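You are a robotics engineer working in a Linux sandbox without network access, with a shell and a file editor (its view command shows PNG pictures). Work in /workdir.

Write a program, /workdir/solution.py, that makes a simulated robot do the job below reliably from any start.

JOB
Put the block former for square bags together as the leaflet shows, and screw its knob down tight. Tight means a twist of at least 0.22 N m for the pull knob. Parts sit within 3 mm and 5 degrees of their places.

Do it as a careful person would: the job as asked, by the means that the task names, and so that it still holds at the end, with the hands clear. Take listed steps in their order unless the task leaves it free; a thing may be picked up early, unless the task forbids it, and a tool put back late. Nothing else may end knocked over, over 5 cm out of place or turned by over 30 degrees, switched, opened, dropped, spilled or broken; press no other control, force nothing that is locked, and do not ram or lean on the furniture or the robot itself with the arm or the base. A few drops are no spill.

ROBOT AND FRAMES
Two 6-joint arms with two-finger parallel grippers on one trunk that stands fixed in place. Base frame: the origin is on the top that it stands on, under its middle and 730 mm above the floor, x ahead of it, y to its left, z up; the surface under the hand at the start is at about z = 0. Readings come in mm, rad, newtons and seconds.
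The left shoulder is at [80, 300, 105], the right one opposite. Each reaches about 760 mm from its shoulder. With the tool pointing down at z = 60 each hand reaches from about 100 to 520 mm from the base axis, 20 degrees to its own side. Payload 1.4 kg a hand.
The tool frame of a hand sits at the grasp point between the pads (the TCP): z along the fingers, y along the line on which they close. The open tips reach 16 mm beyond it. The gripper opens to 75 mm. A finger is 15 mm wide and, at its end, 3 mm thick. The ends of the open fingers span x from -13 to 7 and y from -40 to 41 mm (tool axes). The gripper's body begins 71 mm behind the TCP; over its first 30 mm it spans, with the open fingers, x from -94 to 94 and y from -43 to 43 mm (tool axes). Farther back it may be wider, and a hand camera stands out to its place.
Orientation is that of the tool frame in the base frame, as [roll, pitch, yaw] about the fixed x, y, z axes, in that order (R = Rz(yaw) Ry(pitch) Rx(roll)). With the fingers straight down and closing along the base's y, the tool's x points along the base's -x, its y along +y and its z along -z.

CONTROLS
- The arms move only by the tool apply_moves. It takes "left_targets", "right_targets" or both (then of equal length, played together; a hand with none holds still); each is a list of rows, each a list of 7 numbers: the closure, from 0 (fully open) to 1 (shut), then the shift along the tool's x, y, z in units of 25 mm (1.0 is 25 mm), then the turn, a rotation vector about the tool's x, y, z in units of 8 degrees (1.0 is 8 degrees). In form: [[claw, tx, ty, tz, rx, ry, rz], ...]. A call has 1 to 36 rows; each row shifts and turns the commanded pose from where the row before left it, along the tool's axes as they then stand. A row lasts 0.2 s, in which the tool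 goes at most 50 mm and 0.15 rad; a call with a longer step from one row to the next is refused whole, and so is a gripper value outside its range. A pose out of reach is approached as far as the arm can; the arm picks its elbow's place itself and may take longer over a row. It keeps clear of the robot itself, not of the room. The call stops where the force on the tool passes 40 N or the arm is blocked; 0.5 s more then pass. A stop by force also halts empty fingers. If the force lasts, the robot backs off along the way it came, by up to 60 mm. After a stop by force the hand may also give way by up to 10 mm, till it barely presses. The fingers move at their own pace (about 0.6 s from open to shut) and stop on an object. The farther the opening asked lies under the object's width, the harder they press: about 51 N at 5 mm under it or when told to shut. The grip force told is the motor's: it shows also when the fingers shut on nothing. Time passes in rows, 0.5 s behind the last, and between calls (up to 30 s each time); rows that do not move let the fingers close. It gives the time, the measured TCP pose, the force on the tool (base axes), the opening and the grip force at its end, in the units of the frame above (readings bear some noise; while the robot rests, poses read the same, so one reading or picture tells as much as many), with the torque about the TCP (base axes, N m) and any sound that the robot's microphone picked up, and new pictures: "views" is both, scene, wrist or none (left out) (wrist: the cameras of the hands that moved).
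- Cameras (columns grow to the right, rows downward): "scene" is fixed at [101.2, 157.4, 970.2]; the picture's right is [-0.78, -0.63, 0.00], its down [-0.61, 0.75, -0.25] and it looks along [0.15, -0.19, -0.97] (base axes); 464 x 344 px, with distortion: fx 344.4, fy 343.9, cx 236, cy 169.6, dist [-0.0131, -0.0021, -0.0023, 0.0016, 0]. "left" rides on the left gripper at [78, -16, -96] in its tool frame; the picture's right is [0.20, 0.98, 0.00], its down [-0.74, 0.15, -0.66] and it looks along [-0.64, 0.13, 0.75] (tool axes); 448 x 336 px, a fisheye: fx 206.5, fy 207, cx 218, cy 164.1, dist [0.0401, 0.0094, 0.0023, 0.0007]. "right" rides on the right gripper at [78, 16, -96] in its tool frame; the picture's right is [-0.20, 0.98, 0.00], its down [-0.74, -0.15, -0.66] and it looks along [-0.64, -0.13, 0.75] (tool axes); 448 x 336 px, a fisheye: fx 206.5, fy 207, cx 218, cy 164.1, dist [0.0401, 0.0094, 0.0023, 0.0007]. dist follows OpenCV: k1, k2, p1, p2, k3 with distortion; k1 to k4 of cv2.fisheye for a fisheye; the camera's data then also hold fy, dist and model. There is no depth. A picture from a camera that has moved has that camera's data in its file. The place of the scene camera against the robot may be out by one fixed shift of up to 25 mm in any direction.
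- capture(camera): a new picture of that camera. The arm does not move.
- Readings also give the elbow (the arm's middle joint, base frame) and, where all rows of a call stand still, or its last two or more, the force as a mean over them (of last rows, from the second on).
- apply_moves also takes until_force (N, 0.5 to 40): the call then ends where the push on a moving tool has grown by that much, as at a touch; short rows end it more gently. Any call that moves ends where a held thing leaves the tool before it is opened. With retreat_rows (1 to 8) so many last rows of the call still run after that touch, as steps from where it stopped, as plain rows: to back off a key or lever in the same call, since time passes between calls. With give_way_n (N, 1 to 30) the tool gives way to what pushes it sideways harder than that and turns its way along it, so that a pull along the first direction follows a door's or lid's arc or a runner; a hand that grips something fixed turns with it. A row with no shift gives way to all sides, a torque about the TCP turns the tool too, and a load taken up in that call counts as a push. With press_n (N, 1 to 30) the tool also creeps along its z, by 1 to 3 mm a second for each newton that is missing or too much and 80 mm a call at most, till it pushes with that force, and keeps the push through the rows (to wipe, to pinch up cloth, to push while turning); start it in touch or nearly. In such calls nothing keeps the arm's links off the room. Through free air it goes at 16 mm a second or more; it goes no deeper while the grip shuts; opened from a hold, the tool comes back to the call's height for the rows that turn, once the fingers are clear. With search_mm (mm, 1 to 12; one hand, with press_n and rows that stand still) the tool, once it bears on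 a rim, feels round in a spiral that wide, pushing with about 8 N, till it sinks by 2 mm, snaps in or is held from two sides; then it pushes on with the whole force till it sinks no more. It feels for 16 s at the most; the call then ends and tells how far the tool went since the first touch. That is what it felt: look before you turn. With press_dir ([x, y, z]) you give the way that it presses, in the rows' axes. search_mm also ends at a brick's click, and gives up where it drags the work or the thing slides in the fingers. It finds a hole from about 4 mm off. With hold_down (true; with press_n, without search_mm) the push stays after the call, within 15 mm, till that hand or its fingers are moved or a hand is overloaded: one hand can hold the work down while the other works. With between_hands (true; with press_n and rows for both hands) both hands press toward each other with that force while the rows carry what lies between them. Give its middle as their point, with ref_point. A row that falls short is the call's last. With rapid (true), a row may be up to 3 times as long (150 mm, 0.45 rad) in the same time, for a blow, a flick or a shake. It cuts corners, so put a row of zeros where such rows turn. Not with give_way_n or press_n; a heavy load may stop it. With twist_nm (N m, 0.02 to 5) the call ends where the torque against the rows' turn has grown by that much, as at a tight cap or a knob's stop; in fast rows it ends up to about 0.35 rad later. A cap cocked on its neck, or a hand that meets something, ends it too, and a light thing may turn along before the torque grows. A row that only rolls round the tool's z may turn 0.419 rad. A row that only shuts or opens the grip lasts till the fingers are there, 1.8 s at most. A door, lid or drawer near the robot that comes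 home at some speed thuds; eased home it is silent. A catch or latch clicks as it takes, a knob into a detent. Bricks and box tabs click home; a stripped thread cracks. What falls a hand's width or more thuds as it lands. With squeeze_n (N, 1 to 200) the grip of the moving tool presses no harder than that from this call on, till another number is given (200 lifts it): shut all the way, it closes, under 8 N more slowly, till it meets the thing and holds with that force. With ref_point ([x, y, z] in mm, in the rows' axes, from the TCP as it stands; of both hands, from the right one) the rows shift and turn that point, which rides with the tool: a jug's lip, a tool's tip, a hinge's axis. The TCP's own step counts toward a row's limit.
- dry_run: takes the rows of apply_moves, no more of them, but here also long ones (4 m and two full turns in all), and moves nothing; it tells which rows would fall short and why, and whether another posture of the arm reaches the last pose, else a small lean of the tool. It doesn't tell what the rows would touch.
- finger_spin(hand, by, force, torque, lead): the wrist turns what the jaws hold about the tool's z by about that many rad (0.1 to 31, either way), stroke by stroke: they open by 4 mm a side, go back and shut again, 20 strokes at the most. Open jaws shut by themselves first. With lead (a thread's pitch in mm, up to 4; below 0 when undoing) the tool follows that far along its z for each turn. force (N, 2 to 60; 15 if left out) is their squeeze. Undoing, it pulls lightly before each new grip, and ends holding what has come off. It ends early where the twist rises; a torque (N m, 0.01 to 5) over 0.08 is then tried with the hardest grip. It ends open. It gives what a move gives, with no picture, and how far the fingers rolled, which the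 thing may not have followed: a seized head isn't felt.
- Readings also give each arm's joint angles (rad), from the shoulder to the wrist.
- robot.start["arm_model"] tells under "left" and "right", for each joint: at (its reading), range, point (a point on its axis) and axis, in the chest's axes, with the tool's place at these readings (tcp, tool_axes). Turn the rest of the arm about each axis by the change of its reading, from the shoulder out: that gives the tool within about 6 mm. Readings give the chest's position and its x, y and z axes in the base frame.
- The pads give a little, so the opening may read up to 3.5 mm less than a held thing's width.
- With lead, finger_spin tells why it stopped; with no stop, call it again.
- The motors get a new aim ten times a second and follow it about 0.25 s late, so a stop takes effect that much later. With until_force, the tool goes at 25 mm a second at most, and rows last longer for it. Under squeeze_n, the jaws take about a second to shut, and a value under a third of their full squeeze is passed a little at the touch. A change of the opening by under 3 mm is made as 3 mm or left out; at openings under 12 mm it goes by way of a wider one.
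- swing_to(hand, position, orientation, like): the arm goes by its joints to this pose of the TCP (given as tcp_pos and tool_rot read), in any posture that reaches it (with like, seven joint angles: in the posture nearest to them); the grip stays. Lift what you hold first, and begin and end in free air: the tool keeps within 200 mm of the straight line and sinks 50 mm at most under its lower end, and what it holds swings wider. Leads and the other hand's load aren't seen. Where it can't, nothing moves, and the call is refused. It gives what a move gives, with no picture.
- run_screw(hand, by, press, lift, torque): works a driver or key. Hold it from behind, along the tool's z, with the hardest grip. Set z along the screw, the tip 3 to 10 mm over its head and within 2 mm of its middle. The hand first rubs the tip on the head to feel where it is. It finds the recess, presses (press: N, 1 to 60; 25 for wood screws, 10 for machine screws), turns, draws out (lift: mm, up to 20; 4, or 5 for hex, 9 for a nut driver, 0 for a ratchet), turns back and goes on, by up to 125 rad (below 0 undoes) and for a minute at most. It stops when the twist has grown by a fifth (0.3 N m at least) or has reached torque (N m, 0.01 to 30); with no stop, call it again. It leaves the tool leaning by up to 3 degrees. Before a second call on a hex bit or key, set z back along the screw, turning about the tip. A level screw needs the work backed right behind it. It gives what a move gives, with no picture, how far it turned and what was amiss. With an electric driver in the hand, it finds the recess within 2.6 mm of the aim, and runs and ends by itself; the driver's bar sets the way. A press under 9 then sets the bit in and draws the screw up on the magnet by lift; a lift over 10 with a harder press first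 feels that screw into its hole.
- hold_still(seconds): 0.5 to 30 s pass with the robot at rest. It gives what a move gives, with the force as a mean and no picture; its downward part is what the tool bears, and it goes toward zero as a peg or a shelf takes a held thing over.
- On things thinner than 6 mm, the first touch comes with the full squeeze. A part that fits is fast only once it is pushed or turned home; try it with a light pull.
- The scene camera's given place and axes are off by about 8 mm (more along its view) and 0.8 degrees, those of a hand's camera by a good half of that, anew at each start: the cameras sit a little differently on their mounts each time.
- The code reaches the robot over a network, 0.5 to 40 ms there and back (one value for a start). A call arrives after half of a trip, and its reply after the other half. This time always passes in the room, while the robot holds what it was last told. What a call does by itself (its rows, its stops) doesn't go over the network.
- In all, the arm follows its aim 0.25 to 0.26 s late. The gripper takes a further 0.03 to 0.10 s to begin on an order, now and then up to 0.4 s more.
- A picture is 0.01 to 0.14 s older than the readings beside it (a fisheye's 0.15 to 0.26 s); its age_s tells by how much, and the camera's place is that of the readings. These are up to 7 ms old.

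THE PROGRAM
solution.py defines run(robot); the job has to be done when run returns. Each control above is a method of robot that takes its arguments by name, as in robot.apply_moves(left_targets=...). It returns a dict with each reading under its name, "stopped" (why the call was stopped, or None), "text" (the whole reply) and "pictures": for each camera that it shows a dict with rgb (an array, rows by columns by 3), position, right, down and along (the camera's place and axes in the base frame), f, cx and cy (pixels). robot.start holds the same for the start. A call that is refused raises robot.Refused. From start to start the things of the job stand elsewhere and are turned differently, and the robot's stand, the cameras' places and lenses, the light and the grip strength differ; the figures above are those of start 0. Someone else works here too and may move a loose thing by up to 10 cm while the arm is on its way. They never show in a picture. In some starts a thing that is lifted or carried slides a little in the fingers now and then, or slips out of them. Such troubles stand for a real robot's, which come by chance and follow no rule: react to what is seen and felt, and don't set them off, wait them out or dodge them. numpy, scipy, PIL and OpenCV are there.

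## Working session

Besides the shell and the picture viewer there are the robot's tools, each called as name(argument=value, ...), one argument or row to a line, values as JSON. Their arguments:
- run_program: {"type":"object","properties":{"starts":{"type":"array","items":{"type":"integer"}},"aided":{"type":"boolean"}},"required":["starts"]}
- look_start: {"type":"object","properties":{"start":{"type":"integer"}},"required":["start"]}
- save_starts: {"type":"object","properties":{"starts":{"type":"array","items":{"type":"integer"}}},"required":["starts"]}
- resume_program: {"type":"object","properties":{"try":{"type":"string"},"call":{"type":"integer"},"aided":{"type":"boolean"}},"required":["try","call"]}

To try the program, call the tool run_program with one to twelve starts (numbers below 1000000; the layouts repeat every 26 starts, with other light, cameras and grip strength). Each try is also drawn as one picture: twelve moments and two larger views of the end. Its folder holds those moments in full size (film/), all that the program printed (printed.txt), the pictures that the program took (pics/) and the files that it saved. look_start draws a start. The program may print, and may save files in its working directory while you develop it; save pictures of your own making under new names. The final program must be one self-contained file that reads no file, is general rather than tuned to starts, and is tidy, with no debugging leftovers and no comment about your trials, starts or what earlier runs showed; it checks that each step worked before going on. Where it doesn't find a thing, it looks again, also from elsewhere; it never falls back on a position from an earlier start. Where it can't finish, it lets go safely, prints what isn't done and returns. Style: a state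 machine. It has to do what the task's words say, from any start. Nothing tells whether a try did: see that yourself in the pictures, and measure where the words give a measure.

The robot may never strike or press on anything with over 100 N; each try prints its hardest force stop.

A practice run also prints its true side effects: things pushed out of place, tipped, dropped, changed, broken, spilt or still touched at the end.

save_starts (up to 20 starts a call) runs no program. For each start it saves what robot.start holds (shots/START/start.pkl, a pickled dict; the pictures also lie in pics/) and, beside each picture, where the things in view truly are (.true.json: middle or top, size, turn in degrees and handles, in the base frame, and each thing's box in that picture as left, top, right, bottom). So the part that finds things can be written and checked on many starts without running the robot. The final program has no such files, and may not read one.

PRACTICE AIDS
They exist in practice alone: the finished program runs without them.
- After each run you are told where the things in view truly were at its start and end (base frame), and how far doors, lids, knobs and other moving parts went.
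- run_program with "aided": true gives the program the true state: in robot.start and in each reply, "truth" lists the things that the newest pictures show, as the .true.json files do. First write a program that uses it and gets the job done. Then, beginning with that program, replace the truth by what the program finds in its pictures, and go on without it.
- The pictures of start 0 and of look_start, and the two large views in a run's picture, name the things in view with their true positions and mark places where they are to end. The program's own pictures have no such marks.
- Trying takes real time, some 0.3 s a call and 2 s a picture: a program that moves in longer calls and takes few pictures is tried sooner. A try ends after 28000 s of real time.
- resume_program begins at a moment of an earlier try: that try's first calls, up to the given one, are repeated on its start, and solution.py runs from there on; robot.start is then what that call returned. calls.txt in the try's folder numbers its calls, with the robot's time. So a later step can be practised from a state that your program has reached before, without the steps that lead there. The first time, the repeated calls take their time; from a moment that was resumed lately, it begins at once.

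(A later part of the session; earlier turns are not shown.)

```bash
cd /workdir && cat src/h_room.py && cat devhooks.py devload.py tmp/res.py tmp/ed.py
```

```text
# ----------------------------------------------------------------------------
# Keeping clear of things, and finding a way between them
# ----------------------------------------------------------------------------
MARGIN = 22.0
JOINT_TRAVEL = np.array([350, 400, 300, 170, 170, 110])
POST = box((-36, -36, 0), (36, 36, 1000))
POST_FOOT_RADIUS, ARM_FOOT_RADIUS = 53.0, 68.0
WALL = box((-3000, -10, -3000), (3000, 3000, 3000))


def leaflet_planes():
    planes = LEAFLET.planes[0].copy()
    planes[:, 3] -= 12 + 35 * np.abs(planes[:, 0])
    return np.vstack([planes, (0, 0, 1, -LEAFLET_RIDGE[2] - 12)])


class Room:
    """What one arm has to keep clear of: convex bodies, the table, the arms' feet and, if asked, the other arm."""

    def __init__(self, scene, arm, parts=None, extra=(), with_other=True):
        self.scene, self.arm = scene, arm
        if parts is None:
            parts = [part for part in scene.parts if part.holder is not arm]
            parts += [Part(SEATS[name].kind, place) for name, place in scene.doubtful_seats()]
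        bodies = [planes @ inverse(part.where()) for part in parts for planes in part.shape.boxes]
        bodies += [box(each.chain.base - MOUNTING_PLATE, each.chain.base + MOUNTING_PLATE) for each in scene.rig.arms]
        bodies += [POST, leaflet_planes() @ inverse(scene.leaflet), WALL @ inverse(scene.wall)] + list(extra)
        self.planes = np.array(bodies, np.float32).transpose(1, 0, 2).reshape(-1, 4)
        feet = [(*each.chain.base[:2], z, ARM_FOOT_RADIUS) for each in scene.rig.arms for z in (15, 60, 105)]
        self.balls = np.array(feet + [(0, 0, z, POST_FOOT_RADIUS) for z in (10, 40, 70)])
        if with_other:
            centres, radii = arm.other.balls(arm.other.joints[None], arm.other.opening)
            self.balls = np.vstack([self.balls, np.c_[centres[0], radii + 8]])

    def gaps(self, centres, radii):
        """The distance of each ball from the nearest body."""
        flat = centres.reshape(-1, 3).astype(np.float32)
        gaps = (self.planes[:, :3] @ flat.T + self.planes[:, 3:]).reshape(6, -1, len(flat)).max(0).min(0)
        gaps = np.minimum(gaps, np.where(self.scene.clutter_at(flat), flat[:, 2] - CLUTTER_HEIGHT, np.inf))
        gaps = np.minimum(gaps, (cdist(self.balls[:, :3], flat) - self.balls[:, 3:]).min(0))
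        return gaps.reshape(centres.shape[:-1]) - radii

    def clearance(self, joints, opening, load=None):
        """For each set of joints: the gap to the nearest thing, and the height of the lowest point."""
        result = []
        for batch in np.array_split(joints, len(joints) // 300 + 1):
            centres, radii = self.arm.balls(batch, opening, load)
            heights = centres[..., 2] - radii
            gaps = np.minimum(self.gaps(centres, radii).min(1), heights[:, radii > 14].min(1))
            result.append(np.stack([gaps, heights.min(1)], 1))
        return np.vstack(result)

    def viewpoints(self, target, distances):
        """The joints at which the hand's camera has a free view of a point, and the camera's places."""
        arm, tools, eyes = self.arm, [], []
        for heading, lean, distance in itertools.product(range(-150, 181, 30), (5, 20, 35), distances):
            tool = aimed((0, 0, 0), heading * DEG, lean * DEG)
            eyes.append(target - distance * aimed((0, 0, 0), heading * DEG, (lean + 20) * DEG)[:3, 2])
            tools.append(pose(eyes[-1] - carry(tool, arm.mount()[:3, 3])) @ tool)
        joints, eyes = np.nan_to_num(arm.solve(np.array(tools))), np.array(eyes)
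        in_sight = self.gaps(np.linspace(eyes, 0.35 * eyes + 0.65 * target, 8), 0).min(0) > 0
        free = (arm.chain.slack(joints) > 0.08) & (self.clearance(joints, arm.opening) > (MARGIN, 110)).all(1)
        return joints[free & in_sight], eyes[free & in_sight]

    def route(self, goal):
        """Postures that lead to the goal, over the parts' tops if that can be done."""
        arm = self.arm
        nodes = [arm.joints, goal]
        for tool in arm.tool(arm.joints), arm.tool(goal):
            inward = (arm.chain.base - tool[:3, 3]) * (1, 1, 0) / length((arm.chain.base - tool[:3, 3])[:2])
            nodes += [arm.eased(pose(up * UP + back * inward) @ tool) for up in (40, 90, 150, 200) for back in (0, up / 2)]
        nodes += [arm.posture(bearing, radius, height, lean) for bearing in range(-80, 101, 20)
                  for radius, height, lean in ((200, 265, 30), (320, 265, 32), (200, 350, 45), (420, 270, 45))]
        nodes = np.array(nodes[:2] + [node for node in nodes[2:] if arm.chain.slack(node) > 0.03])
        for height, margin in ((STUD_TOP + 12, MARGIN), (50, MARGIN), (20, MARGIN / 2)):
            path = self.shortest_way(nodes, np.array([margin, height]))
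            if path:
                return path
        raise Trouble(f'there is no free way for the {arm.side} arm')

    def shortest_way(self, nodes, wanted):
        """The wanted gap and height have to be kept, except close to the two ends, where less is there."""
        arm = self.arm
        ends = self.clearance(nodes[:2], arm.opening, arm.load) - (1.5, 4)
        spots = arm.chain.forward(nodes[:2])[:, :3, 3]

        def free(joints):
            away = cdist(arm.chain.forward(joints)[:, :3, 3], spots)[..., None]
            needed = np.minimum(wanted, (ends + away * (0.15, 0.45)).min(1))
            return (self.clearance(joints, arm.opening, arm.load) >= needed).all(1)

        nodes = nodes[free(nodes)]
        costs, checked = cdist(nodes * JOINT_TRAVEL, nodes * JOINT_TRAVEL) + 30, set()
        while True:
            distances, previous = dijkstra(costs, indices=0, return_predecessors=True)
            if np.isinf(distances[1]):
                return None
            path = [1]
            while path[0]:
                path.insert(0, previous[path[0]])
            for edge in set(zip(path, path[1:])) - checked:
                if free(np.linspace(*nodes[list(edge)], int(costs[edge] / 14) + 2)).all():
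                    checked.add(edge)
                else:
                    costs[edge] = costs[edge[::-1]] = np.inf
            if checked.issuperset(zip(path, path[1:])):
                return list(nodes[path[1:]])
import os,builtins
_T0=time.time();_LAY=pickle.load(open('/workdir/tmp/layouts.pkl','rb'))
DEV=dict(n=0,truth=None,t=0,calls=0,save=True,verbose=True)
def say(*a):
    with open('log.txt','a') as f:builtins.print('[%d t%.0f]'%(DEV['calls'],DEV['t']),*a,file=f)
def print(*a):say('>>',*a)
_call=Rig.call
def call(self,control,**k):
    r=_call(self,control,**k);DEV['calls']+=1;DEV['t']=r['t'];DEV['last']=r
    if r.get('pictures') and r.get('truth') is not None:DEV['truth']=r['truth']
    if 'out of reach' in r['text']:say('REACH',[l for l in r['text'].split('\n') if 'reach' in l])
    if r['stopped'] or r.get('sound') or r.get('sounds') or 'heard' in r['text'] or 'sound' in r['text']:say('REPLY',control,r['stopped'],[l for l in r['text'].split('\n') if 'heard' in l])
    return r
Rig.call=call
_follow=Scene.follow;_locate=Sight.locate
def locate(self,*a,**k):
    m=_locate(self,*a,**k);DEV['m']=m;return m
Sight.locate=locate
def follow(self,sight,part,cs):
    DEV['m']=None;res=_follow(self,sight,part,cs);m=DEV['m']
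    if m is not None and (part.holder or part.seat or m.range<260):DEV.setdefault('log',[]).append('%s%s%s s%.2f c%.2f u%.0f'%(part.kind[:3],'*' if part.holder else '=' if part.seat else '','' if part.sight is sight else ' FAIL',m.support,m.colour,m.surprise))
    return res
Scene.follow=follow
_admit=Scene.admit
def admit(self,sight,kind,m,cs):
    b=list(self.parts);_admit(self,sight,kind,m,cs);p=self.parts[-1]
    if p.match is m:DEV.setdefault('log',[]).append('%s %s%s up%s s%.2f c%.2f r%.0f'%('RE' if p in b else 'NEW',kind[:3],p.middle().round().astype(int).tolist(),p.frame[2,:3].round(1).tolist(),m.support,m.colour,m.range))
Scene.admit=admit
_forget=Scene.forget
def forget(self,part):say('  FORGET',part.kind,part.middle().round(),part.seat);_forget(self,part)
Scene.forget=forget
_ff=Scene.find_former
def find_former(self,s,cs,*a):
    b=self.seated['sole'].frame;_ff(self,s,cs,*a)
    if b is not self.seated['sole'].frame or not self.former_in(s):say('  FIND_FORMER',self.former_in(s),step_between(b,self.seated['sole'].frame)*[1,1,1,57,57,57])
Scene.find_former=find_former
_look=Scene.look;_pic=Arm.picture
def picture(self):
    p=_pic(self);DEV['pic']=p;return p
Arm.picture=picture
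def draw(scene,s,rgb):
    im=cv2.resize(np.ascontiguousarray(rgb[...,::-1]),None,fx=2,fy=2,interpolation=cv2.INTER_CUBIC)
    im=np.clip(im*min(2.5,140/max(np.median(im),1)),0,255).astype(np.uint8)
    for p in scene.parts:
        v=EdgeView(s,p.shape,s.frame_of(p),scene.bodies(s,p)+[s.own_hand()])
        for x in v.pixels:cv2.circle(im,tuple(int(round((c*2+.5)*4)) for c in x),4,(0,255,0) if p.sight is s else (0,0,255),-1,cv2.LINE_AA,2)
    return im
def look(self,arm,search=False):
    DEV['log']=[];s=_look(self,arm,search);DEV['n']+=1
    if DEV['save']:cv2.imwrite('dbg_%03d.jpg'%DEV['n'],draw(self,s,DEV['pic']['rgb']),[cv2.IMWRITE_JPEG_QUALITY,85])
    extra=''
    if DEV.get('dump',True):pickle.dump(dict(pic=DEV['pic'],cast=arm.cast,opening=arm.opening,mount=arm.mount(),camera=s.camera(),parts=[(p.kind,s.frame_of(p),p.holder is arm,p.seat,p.sight is s) for p in self.parts],truth=DEV['truth']),open('look_%03d.pkl'%DEV['n'],'wb'))
    if arm.load is not None and DEV['truth'] and JOB.move.seat not in(None,'sole') and SEATS[JOB.move.seat].anchor in self.seated:
        an=self.seated[SEATS[JOB.move.seat].anchor]
        def tr(p):
            c=[t for t in DEV['truth'] if NM.get(t['name'])==p.kind]
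            return min(c,key=lambda t:length(p.middle()-t['centre'])) if c else None
        a,b=tr(an),tr(arm.load)
        if a and b and length((arm.load.middle()-an.middle())[:2])<130:
            Rm=an.frame[:3,:3].T;dy=a['yaw']*DEG-yaw_of(an.frame);Rt=Rm@rotation((0,0,-wrap(dy,SYMMETRY[an.kind])))
            extra='est %s yaw %.1f | true %s yaw %.0f tilt %s'%((Rm@(arm.load.middle()-an.middle())).round(1),wrap(yaw_of(arm.load.where())-yaw_of(an.frame),np.pi)/DEG,(Rt@(np.array(b['centre'])-a['centre'])).round(1),(b['yaw']-a['yaw']+90)%180-90,b['tilt'])
    if DEV['verbose']:say('look',DEV['n'],arm.side[0],', '.join(DEV['log']),extra)
    return s
Scene.look=look
_settle=Arm.settle
def settle(self,goal,tol,point):
    DEV['gl']=[];DEV['point']=point;_settle(self,goal,tol,point)
    if DEV['verbose']:say('  settle miss %.1f'%self.miss(goal,point),' '.join('%g,%g,%g'%tuple(g) for g in DEV['gl']))
Arm.settle=settle
_creep=Arm.creep;_glide=Arm.glide
def glide(self,goal,*a,**k):
    _glide(self,goal,*a,**k);p=DEV.get('point',np.zeros(3));DEV.setdefault('gl',[]).append((carry(self.tool(),p)-carry(self.tool(goal),p)).round(1).tolist())
Arm.glide=glide
def creep(self,poses,point=np.zeros(3),*a,**k):
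    DEV['gl']=[];DEV['point']=point;r=_creep(self,poses,point,*a,**k)
    if DEV['verbose']:say('  creep',r,len(poses),' '.join('%g,%g,%g'%tuple(g) for g in DEV['gl']))
    return r
Arm.creep=creep
_send=Arm.send;JL=[]
def send(self,rows,**k):
    b=self.joints;r=_send(self,rows,**k);JL.append(dict(side=self.side,before=b,after=self.joints,cmd=self.chain.solve(self.command),rows=len(rows),load=self.load and self.load.kind,tau=self.chain.gravity(self.joints),call=DEV['calls'],force=r[self.side+'_force'],moment=r[self.side+'_moment']));return r
Arm.send=send

import types
_mod=types.ModuleType('devjob');sys.modules['devjob']=_mod
for _k,_v in list(globals().items()):
    if isinstance(_v,type) and _k in('Job','Rig','Arm','Chain','Belief','Scene','Part','Planner','Shape','Grasp','Move','Shove','Seat','Match','EdgeView','Picture','Sight'):
        _v.__module__='devjob';setattr(_mod,_k,_v)
class _P(pickle.Pickler):
    def persistent_id(self,o):
        if o is DEV.get('robot'):return 'robot'
        if isinstance(o,Sight):return 'none'
        if isinstance(o,Picture):return 'overview'
        if isinstance(o,Shape):
            for k,v in SHAPES.items():
                if v is o:return 'shape:'+k
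class _U(pickle.Unpickler):
    def persistent_load(self,i):
        if i.startswith('shape:'):return SHAPES[i[6:]]
        if i=='overview':return Picture(DEV['overview'],colour_cast(DEV['overview']['rgb']))
        return DEV['robot'] if i=='robot' else None
def load_job(name,call,robot=None,st='*'):
    DEV['robot']=robot or object();f=sorted(glob.glob('/workdir/runs/%s/job_%03d_*_%s.pkl'%(name,call,st)))[-1 if st=='*' else 0]
    DEV['overview']=pickle.load(open('/workdir/runs/%s/overview.pkl'%name,'rb'))
    job,state,n=_U(open(f,'rb')).load();DEV['calls']=call;DEV['n']=n
    job.scene.__dict__.setdefault('puzzled',False)
    if not hasattr(job.rig,'seeing'):
        job.rig.seeing=job.rig.arms
        for a in job.rig.arms:a.dazzled=False
    return job,getattr(job,state)
_step=Job.step
def step(self,state):
    DEV['steps']=DEV.get('steps',0)+1
    if state.__name__!='survey':_P(open('job_%03d_%03d_%s.pkl'%(DEV['calls'],DEV['steps'],state.__name__),'wb')).dump((self,state.__name__,DEV['n']))
    if DEV['verbose']:say('STATE',state.__name__)
    nxt=_step(self,state);n=state.__name__
    if n=='insert' and self.arm.load:say('  inserted',self.part.kind,'left %.1f'%self.height_left(),'misses',self.misses)
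    if n in('release','inspect','tighten') and self.scene.seated:say('  MISFIT',' '.join('%s%s'%(k[:1]+SEATS[k].kind[:3],self.scene.misfit(k).round(1).tolist()) for k in self.scene.seated if k!='sole'),'| TRUE',rel(DEV['truth'] or []))
    if n in('wind','tighten'):say('  wound %.0f twist %.2f'%(self.wound/DEG,self.twist))
    return nxt
exec(open('/workdir/tmp/ends.py').read().split("if __name__")[0])
Job.step=step
def begin(robot):
    global JOB
    DEV['robot']=robot
    if robot.start['t']>0.5:
        name,call,st=open('/workdir/tmp/resume.txt').read().split()[:3];JOB,state=load_job(name,int(call),robot,st)
    else:
        JOB=Job(robot);state=JOB.survey;DEV['overview']=robot.start['pictures']['scene']
    pickle.dump(DEV['overview'],open('overview.pkl','wb'))
    return JOB,state
def run(robot):
    job,state=begin(robot)
    try:job.run(state)
    except Exception:
        import traceback;say('CRASH',traceback.format_exc());raise
    finally:pickle.dump(JL,open('joints.pkl','wb'))
    say('real %.0f s cpu %.0f'%(time.time()-_T0,time.process_time()))
import glob,pickle,sys,time
sys.path.insert(0,'/workdir')
for _f in sorted(glob.glob('/workdir/src/*.py')):exec(compile(open(_f).read(),_f,'exec'))
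np.set_printoptions(linewidth=200,suppress=True,precision=2)
NM={'former sole':'sole','core block':'core','filler block':'filler','gusset block':'gusset','cover plate':'cover','pull knob':'knob'}
from mont import mont
PAL=dict(table=(160,90,30),sole=(255,255,255),core=(90,190,255),filler=(30,30,200),gusset=(0,200,0),cover=(0,255,255),knob=(255,0,255))
def classim(p):return sum(v[...,None]*np.float32(PAL[k]) for k,v in p.shares.items()).astype(np.uint8)
import sys
run,call,st=sys.argv[1:4];open('/workdir/tmp/resume.txt','w').write(' '.join(sys.argv[1:4]))
L=[l.split() for l in open('/workdir/runs/%s/calls.txt'%run) if 'dry_run' not in l and l[0].isdigit()]
print(run,L[int(call)-1])
def _p(f):return f if '.' in f else '/workdir/src/%s.py'%f
def sub(f,a,b,n=1):
    f=_p(f);s=open(f).read();assert s.count(a)>=1,(f,a);assert n==0 or s.count(a)==n,(f,a,s.count(a));open(f,'w').write(s.replace(a,b))
def between(f,a,b,new):
    f=_p(f);s=open(f).read();assert s.count(a)==1,(f,a,s.count(a));i=s.index(a);j=s.index(b,i+1) if b else len(s);open(f,'w').write(s[:i]+new+s[j:])
```

```bash
cd /workdir && cat src/g_scene.py
```

```text
# ----------------------------------------------------------------------------
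# What is on the table, as the hand cameras show it
# ----------------------------------------------------------------------------
ON_TABLE = spread_of((0, 0, 0.1), (0.05, 0.05, 0))
ANY_POSE = spread_of(15, 10)
IN_HAND = spread_of((2.0, 0.5, 2.0), (0.7, 2.0, 0.7))
# Ever wilder guesses of how a held part has moved: mm down, mm aside, degrees of swing, and their doubt
SLIPS = [((0, 3, 6, 10), (0,), (0,), 1), ((-4, 0, 5, 10, 16), (-6, 0, 6), range(-24, 25, 8), 4),
         ((0, 8), (0,), range(-96, 97, 8), 4)]
TABLE_CELLS = np.stack(np.meshgrid(np.arange(-100, 900, 10.0), np.arange(-800, 800, 10.0), 0.0, indexing='ij'), -1)[:, :, 0]
CLUTTER_HEIGHT = 42.0
# Half the size of the plate on which an arm stands
MOUNTING_PLATE = np.array([44.0, 104.0, 10.0])


def doubt_on_table(mm, degrees):
    return ON_TABLE + spread_of((mm, mm, 0), (0, 0, degrees))


def lattice(step, count):
    """Level points round the origin, so many steps to each side."""
    return np.array(at_height(itertools.product(step * np.arange(-count, count + 1), repeat=2), 0.0))


def both(matrix):
    return np.kron(np.eye(2), matrix)


def widened(depth, size):
    """The pixels at which a depth map shows something, and those round them."""
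    return cv2.dilate(np.uint8(np.isfinite(depth)), np.ones((size, size))) > 0


def footprint_gap(shape, frame, points):
    """How far, seen from above, points lie outside a shape's bounding box."""
    local = carry(inverse(frame), points * (1, 1, 0) + UP * carry(frame, shape.centre)[2])
    return np.linalg.norm(np.maximum(np.maximum(shape.low - local, local - shape.high), 0), axis=-1)


class Part:
    """A part whose pose is kept in the base frame, or in the tool frame of the arm that holds it."""

    def __init__(self, kind, frame):
        self.kind, self.shape, self.frame = kind, SHAPES[kind], frame
        self.holder, self.seat = None, None
        self.trust, self.nearest, self.sight, self.match = 0, np.inf, None, None

    def correct(self, step):
        self.frame = pose(self.frame[:3, 3] + step[:3], rotation(step[3:]) @ self.frame[:3, :3])

    def where(self):
        return self.frame if self.holder is None else self.holder.tool() @ self.frame

    def middle(self):
        return carry(self.where(), self.shape.centre)


class Sight(Picture):
    """A picture from a hand camera, with the arm's joints at that moment."""

    def __init__(self, arm, data):
        super().__init__(data, arm.cast)
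        self.arm, self.joints = arm, arm.joints
        self.explanations, self.former_missed, self.up = {}, False, self.camera()[2, :3]
        self.hand = hand_shape(round(arm.opening * 2) / 2)
        self.hand_depth = self.depth_map([self.own_hand()])
        self.open_view = self.usable & ~widened(self.hand_depth, 5)

    def camera(self):
        return self.arm.tool(self.joints) @ self.arm.mount()

    def own_hand(self):
        return self.hand, inverse(self.arm.mount())

    def frame_of(self, part):
        if part.holder is self.arm:
            return inverse(self.arm.mount()) @ part.frame
        return inverse(self.camera()) @ part.where()

    def camera_slopes(self):
        """How the camera moves, in its own axes, with each of the arm's errors."""
        camera, errors, slopes = self.camera(), self.arm.errors, []
        for index in range(len(errors)):
            errors[index] += 1e-4
            slopes.append(step_between(camera, self.camera()) / 1e-4)
            errors[index] -= 1e-4
        return np.array(slopes).T

    def slopes(self, frame, camera_slopes, part=None, in_hand=False):
        """How a thing seen at this pose moves, in its own axes, with all that the filter estimates."""
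        slopes = np.zeros((6, len(self.arm.rig.belief.spread)))
        moved = np.vstack([camera_slopes[:3] + np.cross(camera_slopes[3:].T, frame[:3, 3]).T, camera_slopes[3:]])
        used = MOUNT if in_hand else slice(None)
        slopes[:, self.arm.slot[used]] = -(both(frame[:3, :3].T) @ moved)[:, used]
        if part is not None:
            slopes[:, part.slot] = both(part.frame[:3, :3].T)
        return slopes

    def patches(self, kind, ignored=False):
        """Area and middle of each patch that has a part's colour."""
        mask = np.uint8((self.shares[kind] > 0.5) & self.open_view & np.logical_not(ignored))
        _, _, stats, centres = cv2.connectedComponentsWithStats(cv2.morphologyEx(mask, cv2.MORPH_OPEN, np.ones((3, 3))))
        return [(area, tuple(centre.round())) for area, centre in zip(stats[1:, cv2.CC_STAT_AREA], centres[1:]) if area > 30]

    def agreement(self, kind, window=slice(None)):
        """1 where a part's colour shows, -1 where the table does, and a little under 0 for anything else."""
        return 1.25 * self.shares[kind][window] - 0.75 * self.shares['table'][window] - 0.25

    def overlay(self, kind, frame, hidden, reach):
        """Slide a part's silhouette over its colour: best score, its pixel shift, and the share in view."""
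        window, depth = self.silhouette(SHAPES[kind], frame, reach + 4)
        body = np.isfinite(depth)
        if body.sum() < 12:
            return 0.0, np.zeros(2), 0.0
        ring = widened(depth, 7) & ~body
        if kind == 'sole':  # only its upward faces are grey; the others mirror the table
            above = self.pixel_rays[window][body] * depth[body, None] + self.up
            body[body] = SHAPES[kind].distance(carry(inverse(frame), above)) > 0.5
        body = cv2.erode(body.astype(np.uint8), np.ones((3, 3))) > 0
        shown = self.usable[window] & (hidden[window] > np.where(np.isfinite(depth), depth, depth.min()) - 2)
        scores = sum(cv2.matchTemplate(np.pad(gain * shown, reach).astype(np.float32), mask.astype(np.float32), cv2.TM_CCORR)
                     for gain, mask in ((self.agreement(kind, window), body), (-0.6 * self.shares[kind][window], ring)))
        row, column = np.unravel_index(scores.argmax(), scores.shape)
        return scores.max(), np.array([column, row]) - reach, (body & shown).sum()

    def locate(self, kind, guesses, spread, others, tries=1, slide=True):
        """The best match for a part, starting from those of the guessed poses that fit its colour best."""
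        shape = SHAPES[kind]
        hidden = np.minimum(self.hand_depth, self.depth_map(others, self.window(shape, guesses[0], 60)))
        starts = []
        for guess in guesses:
            moves = np.vstack([edge_slopes(self, guess, shape.centre[None], normal[None])[0] for normal in np.eye(2)])
            doubt = moves @ spread @ moves.T
            reach = int(min(40, 3 * np.sqrt(np.trace(doubt))))
            score, moved, _ = self.overlay(kind, guess, hidden, reach * (slide and reach > 2))
            starts.append((score, guess, guess @ nudge(spread @ moves.T @ np.linalg.solve(doubt, moved))))
        starts.sort(key=lambda start: -start[0])
        reaches = (5, 3, 2, 2) if reach > 2 else (3, 2, 2)
        best = None
        for _, guess, start in starts[:tries]:
            match = Match(self, shape, guess, spread, start, others + [self.own_hand()], reaches)
            score, _, match.area = self.overlay(kind, match.frame, hidden, 0)
            match.colour = score / max(match.area, 1)
            match.merit = match.support + 0.5 * match.colour - 0.002 * match.surprise
            if best is None or match.merit > best.merit:
                best = match
        return best


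class Scene:
    def __init__(self, rig):
        self.rig, self.belief = rig, rig.belief
        self.parts, self.seated, self.sights = [], {}, []
        self.leaflet, self.wall, self.shaken, self.puzzled = None, None, False, False
        self.bare = np.zeros(TABLE_CELLS.shape[:2], bool)
        self.cluttered = ~self.bare
        overview = rig.robot.start['pictures']['scene']
        self.overview = Picture(overview, colour_cast(overview['rgb']))

    def bodies(self, sight, without=None):
        """All known things but one, in the frame of a camera."""
        bodies = [(part.shape, sight.frame_of(part)) for part in self.parts if part is not without]
        if self.leaflet is not None:
            bodies.append((LEAFLET, inverse(sight.camera()) @ self.leaflet))
        other = sight.arm.other
        return bodies + [(hand_shape(round(other.opening)), inverse(sight.camera()) @ other.tool())]

    def loose(self, kind=None):
        return [part for part in self.parts if not part.holder and not part.seat and kind in (None, part.kind)]

    def free_seats(self, kind=None):
        return [name for name, seat in SEATS.items() if name not in self.seated and kind in (None, seat.kind)]

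    def missing(self):
        """The kinds of which fewer parts are known than the former needs."""
        return list(collections.Counter(seat.kind for seat in SEATS.values())
                    - collections.Counter(part.kind for part in self.parts))

    def doubtful_seats(self):
        """The seats into which a lost part may have dropped, with the pose that it would have there."""
        return [(name, self.seated['sole'].frame @ SEATS[name].place) for name in self.free_seats()
                if SEATS[name].kind in self.missing() and SEATS[name].anchor in self.seated]

    def misfit(self, name):
        """How far a seated part is from its place on the sole: mm aside, mm up, and degrees."""
        part, place = self.seated[name], self.seated['sole'].frame @ SEATS[name].place
        step = step_between(place, most_like(part.kind, part.frame, place))
        return np.array([length(step[:2]), step[2], length(step[3:]) / DEG])

    def look(self, arm, search=False):
        sight = Sight(arm, arm.picture())
        self.study(sight, search or bool(self.missing()))
        return sight

    def forget(self, part):
        self.parts = [other for other in self.parts if other is not part]
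        self.seated.pop(part.seat, None)
        part.seat = None

    def take(self, part, arm):
        """The jaws have shut on a part, which squares it up between them."""
        frame = inverse(arm.tool()) @ part.frame
        nearest = frame[:3, np.abs(frame[1, :3]).argmax()]
        square = np.cross(nearest * np.sign(nearest[1]), (0, 1, 0))
        frame = pose(matrix=rotation(square)) @ frame
        part.frame = shift(y=-carry(frame, part.shape.centre)[1]) @ frame
        self.seated.pop(part.seat, None)
        part.holder, part.seat, arm.load = arm, None, part
        self.belief.fade(part.slot, 0, 1.5 * IN_HAND)

    def let_go(self, arm, seat=None):
        """The part in the hand now rests on the table, or in the named seat."""
        part, arm.load = arm.load, None
        part.frame = shift(z=SEATS[seat].place[2, 3] if seat else 0.0) @ at_rest(part.kind, part.where())
        part.holder, part.seat, part.nearest = None, seat, np.inf
        self.belief.fade(part.slot, 0, doubt_on_table(6, 4))
        if seat:
            self.seated[seat] = part

    def jostle(self, mm, degrees):
        """The former may have been pushed as a whole, and its parts within their play."""
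        self.belief.fade(self.seated['sole'].slot, 1, doubt_on_table(mm, degrees))
        for name, seat in SEATS.items():
            if name in self.seated and seat.anchor:
                part, anchor = self.seated[name], self.seated[seat.anchor]
                place = anchor.frame @ inverse(SEATS[seat.anchor].place) @ seat.place
                step = step_between(place, most_like(part.kind, part.frame, place))
                part.frame = place @ nudge(step * (0.5, 0.5, 1, 0.5, 0.5, 1 if seat.anchor == 'sole' else 0.5))
                slopes = np.eye(6)
                slopes[:3, 3:] = np.cross(np.eye(3), part.frame[:3, 3] - anchor.frame[:3, 3]).T
                play = spread_of(seat.play[:3], (0.15, 0.15, seat.play[3]))
                self.belief.tie(part.slot, anchor.slot, slopes, both(part.frame[:3, :3]) * play)

    def table_seen(self, sights):
        seen = np.zeros(TABLE_CELLS.shape[:2], bool)
        for sight in [self.overview] + sights:
            pixels = sight.project(carry(inverse(sight.camera()), TABLE_CELLS))
            seen |= sight.inside(pixels) & (sight.look_up(sight.shares['table'], pixels) > 0.7)
        return seen

    def map_table(self, sights):
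        """Where no picture shows the bare table or a known thing, something else may be lying."""
        self.bare |= self.table_seen(sights)
        for part in self.loose():
            self.bare |= footprint_gap(part.shape, part.frame, TABLE_CELLS) < 25
        known = (footprint_gap(LEAFLET, self.leaflet, TABLE_CELLS) < 20) | (np.linalg.norm(TABLE_CELLS, axis=-1) < 75)
        for arm in self.rig.arms:
            known |= (np.abs(TABLE_CELLS - arm.chain.base) < MOUNTING_PLATE + 20).all(-1)
        patches = cv2.morphologyEx(np.uint8(~self.bare & ~known), cv2.MORPH_OPEN, np.ones((5, 5)))
        self.cluttered = cv2.dilate(patches, np.ones((7, 7))) > 0

    def clutter_at(self, points):
        cells = np.round((points[..., :2] - TABLE_CELLS[0, 0, :2]) / 10).astype(int)
        cells = np.clip(cells, 0, np.array(self.cluttered.shape) - 1)
        return self.cluttered[cells[..., 0], cells[..., 1]]

    def measure_mount(self, sight):
        """The outline of the fingers tells how the camera sits on the hand."""
        for _ in range(2):
            hand, guess = sight.own_hand()
            slopes = sight.slopes(guess, sight.camera_slopes(), in_hand=True)
            spread = self.belief.foresee(slopes)
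            starts = [shift(x, y) @ guess for x in (-4, 0, 4) for y in (-4, 0, 4)]
            match = max((Match(sight, hand, guess, spread, start, [], (6, 4, 2, 2)) for start in starts),
                        key=lambda match: match.support)
            if match.support > 0.8:
                self.belief.update(slopes, match.information, match.pull)
                sight.hand_depth = sight.depth_map([sight.own_hand()])
                return True
        return False

    def settle_drift(self, sight):
        """The small errors that the arm's model leaves change as the arm moves on."""
        arm = sight.arm
        keep = np.exp(-0.02 - length(sight.joints - arm.looked_from) / 0.6)
        self.belief.fade(arm.slot[DRIFT], keep, ARM_DOUBT[DRIFT] * np.sqrt(1 - keep ** 2))
        arm.errors[DRIFT] *= keep
        arm.looked_from = sight.joints

    def study(self, sight, search=True):
        """Follow the known parts in a picture, then look in it for others."""
        self.settle_drift(sight)
        camera_slopes = sight.camera_slopes()
        parts = sorted(self.parts, key=lambda part: length(sight.frame_of(part)[:3, 3]))
        missed = [part for part in parts if part.holder in (None, sight.arm) and not self.follow(sight, part, camera_slopes)]
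        if any(part.seat and not self.is_buried(part) for part in missed):
            self.find_former(sight, camera_slopes, self.top_part() in missed or not self.former_in(sight))
< truncated lines 288-333 >
...ays = middle + lattice(7.0, 18)[:, :2] @ np.linalg.svd(middle[None])[2][1:]
        depths = np.array([hit_distance(rays, [body]) for body in bodies])
        hit = np.isfinite(depths.min(0))
        rays, owners, points = rays[hit], depths.argmin(0)[hit], rays[hit] * depths.min(0)[hit, None]
        areas = (7.0 * sight.focal[0]) ** 2 * length(middle) / np.linalg.norm(rays, axis=1) ** 3
        areas *= (owners > 0) | (np.abs(carry(camera, points)[:, 2] - PLATE_HEIGHT) < 1)
        shifted = points + (shifts @ camera[:3, :3])[:, None]
        columns, rows = np.clip(sight.project(shifted).round().astype(int), 0, (sight.width - 1, sight.height - 1)).T
        found = gains[owners[:, None], rows, columns].T
        areas = areas * (points ** 2).sum(1) / (shifted ** 2).sum(2)
        return (areas * [found, found != 0, np.ones(found.shape)]).sum(2)

    def find_former(self, sight, camera_slopes, doubted):
        """The former may have been turned or pushed as a whole: find the least move after which its colours fit."""
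        sole, parts = self.seated['sole'].frame, list(self.seated.values())
        others = sight.depth_map([(part.shape, sight.frame_of(part)) for part in self.parts if part.holder])
        gains = np.array([sight.agreement(part.kind) * sight.open_view * np.isinf(others) for part in parts])
        moved, still = np.eye(4), np.zeros((1, 3))
        before, in_view, _ = self.former_fit(sight, gains, moved, still)[:, 0]
        if before > 0.7 * in_view and not doubted:
            return
        for step, angle, count in ((16.0, 12 * DEG, 7), (6.0, 4 * DEG, 3), (2.0, 1.3 * DEG, 3)):
            shifts, options = lattice(step, count), []
            for index in range(-count, count + 1):
                turned_ = spun(moved, carry(moved, sole[:3, 3]), index * angle)
                effort = np.linalg.norm(shifts + carry(turned_, sole[:3, 3]) - sole[:3, 3], axis=1) + abs(yaw_of(turned_)) / DEG
                scores = self.former_fit(sight, gains, turned_, shifts)[0] * (1 - effort / 600)
                options.append((scores.max(), pose(shifts[scores.argmax()]) @ turned_))
            moved = max(options, key=lambda option: option[0])[1]
        after, in_view, whole = self.former_fit(sight, gains, moved, still)[:, 0]
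        needed = np.interp(length(carry(moved, sole[:3, 3]) - sole[:3, 3]), (15, 40), (0.45, 0.7))
        if after > max(0.5 * in_view, before + 0.03 * in_view + 40) and in_view > needed * whole:
            for part in parts:
                part.frame, part.sight = moved @ part.frame, None
            self.jostle(4.0, 3.0)
            for part in parts[::-1]:
                self.follow(sight, part, camera_slopes)

    def match_in_hand(self, sight, part, slopes, others):
        """A held part may have slid or swung between the pads; a wilder guess has to fit clearly better."""
        to_camera, own, best = inverse(sight.arm.mount()), slopes[:, part.slot], None
        down = sight.arm.tool()[:3, :3].T @ -UP * (1, 0, 1)
        across = np.cross(down, (0, 1, 0))
        for drops, sides, swings, doubt in SLIPS:
            guesses = [to_camera @ pose(drop * down + side * across) @ turn(y=swing * DEG) @ part.frame
                       for drop, side, swing in itertools.product(drops, sides, swings)]
            spread = self.belief.foresee(slopes) + own @ np.diag(doubt * IN_HAND) ** 2 @ own.T
            match = sight.locate(part.kind, guesses, spread, others, tries=4 * doubt, slide=False)
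            if best is None or match.merit > best.merit + 0.08:
                best, added = match, doubt * IN_HAND
            if best.support > 0.62:
                break
        self.belief.fade(part.slot, 1, added)
        return best

    def search_seats(self, sight, camera_slopes):
        for name, place in self.doubtful_seats():
            part, doubt = Part(SEATS[name].kind, place), spread_of((2, 2, SEATS[name].play[2] + 1), (0.3, 0.3, 3))
            guess = sight.frame_of(part)
            spread = self.belief.foresee(sight.slopes(guess, camera_slopes)) + np.diag(doubt ** 2)
            match = sight.locate(part.kind, [guess], spread, self.bodies(sight), slide=False)
            if match.area > 150 and match.support > 0.68 and match.colour > 0.5 and match.surprise < 20:
                part.frame, part.seat, part.sight, part.match = sight.camera() @ match.frame, name, sight, match
                self.belief.enrol(part, doubt)
                self.parts.append(part)
                self.seated[name] = part

    def search(self, sight, camera_slopes):
        """Add the part that best explains a patch of colour which no known part accounts for."""
        sure = [(part.shape, sight.frame_of(part)) for part in self.parts
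                if part.holder or part.seat or (part.sight is sight and part.nearest < 1.3 * part.match.range)]
        explained = widened(sight.depth_map(sure), 5)
        if self.shaken:
            leaflet = widened(sight.depth_map([(LEAFLET, inverse(sight.camera()) @ self.leaflet)]), 9)
            sight.shares['sole'] = sight.shares['paper'] * ~leaflet
        found = []
        for kind in filter(self.free_seats, SHAPES):
            for patch in sight.patches(kind, explained):
                if (kind, patch) not in sight.explanations:
                    sight.explanations[kind, patch] = self.best_explanation(sight, kind, patch, camera_slopes)
                match = sight.explanations[kind, patch]
                found += [(match.merit * match.area ** 0.2, kind, patch, match)] if match else []
        if found:
            _, kind, patch, match = max(found, key=lambda entry: entry[0])
            sight.explanations[kind, patch] = None
            self.admit(sight, kind, match, camera_slopes)
        return bool(found)

    def best_explanation(self, sight, kind, patch, camera_slopes):
        """Parts are taken to stand; once something has gone wrong they may lie, or at last be propped on others."""
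        ways = resting_poses(kind, 15)[:None if self.shaken else 1]
        matches = [self.explain(sight, kind, patch, poses, camera_slopes) for poses in ways]
        near = matches[:1] + [match for match in matches[1:] if match and match.range < 520]
        best = max(filter(None, near), key=lambda match: match.merit + 0.04 * (match is matches[0]), default=None)
        if self.puzzled and kind in self.missing() and not (best and best.support > 0.78):
            match = self.explain(sight, kind, patch, propped_poses(kind), camera_slopes, propped=True)
            if match and match.support > 0.72 and not (best and best.merit > match.merit - 0.1):
                return match
        return best

    def explain(self, sight, kind, patch, poses, camera_slopes, propped=False):
        """A convincing match of a part that rests, in one of these poses, where a patch of its colour is seen."""
        camera, shape, (area, pixel) = sight.camera(), SHAPES[kind], patch
        ray = camera[:3, :3] @ sight.rays(pixel)
        bulk = carry(poses, PLATE_HEIGHT * UP if kind == 'sole' else shape.centre)
        ranges = (bulk[:, 2] - camera[2, 3]) / min(ray[2], -0.01)
        spot = camera[:3, 3] + ray * ranges[0]
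        if not self.could_stand_at(spot) or propped and ranges[0] > 400:
            return None
        guesses = [inverse(camera) @ pose(camera[:3, 3] + ray * distance - offset) @ each
                   for each, offset, distance in zip(poses, bulk, ranges)]
        seeming = [np.isfinite(sight.silhouette(shape, guess, 0)[1]).sum() for guess in guesses[:7:3]]
        if not (0.08 if kind == 'sole' and self.shaken else 0.25) * min(seeming) < area < 2.5 * max(seeming):
            return None
        others = [(part.shape, sight.frame_of(part)) for part in self.parts
                  if (part.sight is sight or part.holder) and length((part.middle() - spot)[:2]) > 40]
        seen = self.belief.foresee(sight.slopes(inverse(camera) @ pose(spot), camera_slopes))
        spread = np.diag(np.r_[0, 0, seen[2, 2], np.full(2, np.trace(seen[3:5, 3:5]) / 2), 0] + doubt_on_table(25, 10) ** 2)
        spread = np.diag(ANY_POSE ** 2) if propped else both(poses[0, :3, :3].T) @ spread @ both(poses[0, :3, :3])
        match = sight.locate(kind, guesses, spread, others, tries=60 if propped else 5)
        if match.colour > 0.6 and match.support < 0.78 and not propped:
            match = sight.locate(kind, guesses, spread, others, tries=len(guesses))
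        if SYMMETRY[kind] > np.pi:
            reversed_ = spun(match.frame, carry(match.frame, shape.centre), np.pi, sight.up)
            match = max(match, sight.locate(kind, [reversed_], spread, others, slide=False), key=lambda match: match.merit)
        match.propped = propped
        return match if self.is_convincing(sight, kind, match) else None

    def is_convincing(self, sight, kind, match):
        """A good fit, nearly all in the picture, with table round it: the leaflet's drawings have paper."""
        if match.support < 0.62 or match.colour < 0.5:
            return False
        shape, camera = SHAPES[kind], sight.camera()
        whole = sight.inside(sight.project(carry(match.frame, shape.points))).mean()
        middle, size, angle = cv2.minAreaRect(np.float32(carry(camera @ match.frame, shape.skeleton)[:, :2]))
        corners = at_height(cv2.boxPoints((middle, (size[0] + 20, size[1] + 20), angle)), 0)
        ring = sight.project(carry(inverse(camera), np.vstack([np.linspace(a, b, 6) for a, b in loop(corners)])))
        table, paper = [np.nansum(sight.look_up(sight.shares[name], ring)) for name in ('table', 'paper')]
        return whole > 0.75 and table > max(5, 1.5 * paper) and self.could_stand_at(np.r_[middle, 0])

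    def could_stand_at(self, spot):
        robot = [(0, 0)] + [arm.chain.base[:2] for arm in self.rig.arms]
        behind = self.leaflet is not None and (np.abs(carry(inverse(self.leaflet), spot)[:2]) < (195, 80)).all()
        return (-80 < spot[0] < 820 and abs(spot[1]) < 750 and not behind
                and min(length(spot[:2] - point) for point in robot) > 75)

    def admit(self, sight, kind, match, camera_slopes):
        """Enter a newly matched part, unless one that was seen from nearer, or fits better, is in its place."""
        frame, doubt = sight.camera() @ match.frame, ANY_POSE if match.propped else doubt_on_table(30, 15)
        part = Part(kind, frame if match.propped else at_rest(kind, frame))
        rivals = [other for other in self.parts if length((other.middle() - part.middle())[:2]) < 30]
        for other in rivals:
            if other.sight is sight and other.match.merit > match.merit - 0.02:
                other.nearest = min(other.nearest, other.match.range)
                return
        if any(other.holder or other.seat or other.nearest < 0.9 * match.range for other in rivals):
            return
        same = [other for other in rivals if other.kind == kind]
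        before = same[0].frame if same else part.frame
        if same:
            same[0].frame, part = part.frame, same[0]
            self.belief.fade(part.slot, 0, doubt)
        else:
            self.belief.enrol(part, doubt)
        self.parts = [other for other in self.parts if other not in rivals] + [part]
        guess = sight.frame_of(part)
        self.belief.update(sight.slopes(guess, camera_slopes, part), match.information, match.pull_toward(guess))
        part.frame = most_like(kind, part.frame, before)
        part.trust, part.nearest, part.sight, part.match = 1, match.range, sight, match

    def find_leaflet(self, anew=False):
        """Search for the pose at which the leaflet's outline has paper inside and table outside."""
        rounds = [(35, 12 * DEG, 35)] * anew + [(12, 4 * DEG, 20), (4, 1.3 * DEG, 10)]
        for index, (step, angle, gap) in enumerate(rounds):
            if anew and index == 0:
                axes = np.arange(200, 900, step), np.arange(-700, 700, step), np.arange(-np.pi, np.pi, angle)
            else:
                axes = [middle + size * np.arange(-4, 5) for middle, size in
                        zip((*self.leaflet[:2, 3], yaw_of(self.leaflet)), (step, step, angle))]
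            poses = np.stack(np.meshgrid(*axes), -1).reshape(-1, 3)
            scores = np.concatenate([self.leaflet_scores(batch, gap) for batch in np.array_split(poses, len(poses) // 700)])
            self.leaflet = upright(*poses[scores.argmax()])
        self.find_wall()

    def find_wall(self):
        """The wall rises behind the leaflet, on the nearest line beyond which no table top is seen."""
        table = TABLE_CELLS[cv2.morphologyEx(np.uint8(self.table_seen(self.sights)), cv2.MORPH_OPEN, np.ones((3, 3))) > 0]
        walls = [self.leaflet @ turn(z=angle * DEG) @ shift(y=depth) for angle in range(-14, 15, 2) for depth in range(60, 200, 8)]
        self.wall = min(walls, key=lambda wall: (wall[:3, 3] - (250, 0, 0)) @ wall[:3, 1]
                        + 2 * np.sum((table - wall[:3, 3]) @ wall[:3, 1] > 0))

    def leaflet_scores(self, poses, gap):
        slope = (LEAFLET_RIDGE - LEAFLET_FRONT) / length(LEAFLET_RIDGE - LEAFLET_FRONT)
        across, back = np.eye(3)[:2]
        pairs = [(LEAFLET_FRONT + x * across, slope, -back) for x in np.linspace(-170, 170, 7)]
        for side in (across, -across):
            pairs += [(LEAFLET_FRONT + LEAFLET_HALF * side + distance * way, -side, side)
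                      for way, distance in ((slope, 50), (slope, 110), (slope, 170), (back, 60), (back, 140))]
        face = [LEAFLET_FRONT + x * across + up * slope for x in np.linspace(-175, 175, 8) for up in (45, 80, 165, 200)]
        groups = [[edge + gap * inward for edge, inward, _ in pairs], [edge + gap * out for edge, _, out in pairs], face,
                  [LEAFLET_FRONT + x * across + up * slope for x, up in LEAFLET_YELLOW]]
        points = np.vstack(groups) @ about(2, poses[:, 2]).transpose(0, 2, 1) + (poses * (1, 1, 0))[:, None]
        scores = 0
        for sight in [self.overview] + self.sights:
            camera = sight.camera()
            pixels = sight.project(carry(inverse(camera), points))
            inside, outside, printed, spots = np.split(pixels, np.cumsum([len(group) for group in groups[:3]]), 1)
            paper, table = sight.shares['paper'] + sight.shares['knob'], sight.shares['table']
            scores += np.nansum(np.minimum(sight.look_up(paper, inside), sight.look_up(table, outside)), 1)
            scores -= np.nansum(sight.look_up(table, inside), 1) + np.nansum(sight.look_up(table, printed), 1)
            yellow = cv2.dilate(sight.shares['cover'], np.ones((round(0.3 * gap + 3) * 2 + 1,) * 2))
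            found = np.nan_to_num(sight.look_up(yellow, spots) - 0.5).sum(1)
            toward = camera[:3, 3] - points[:, -1]
            facing = (toward * (about(2, poses[:, 2]) @ np.cross(across, slope))).sum(1) / np.linalg.norm(toward, axis=1)
            scores += 8 * (facing > 0.15) * found
        return scores
```

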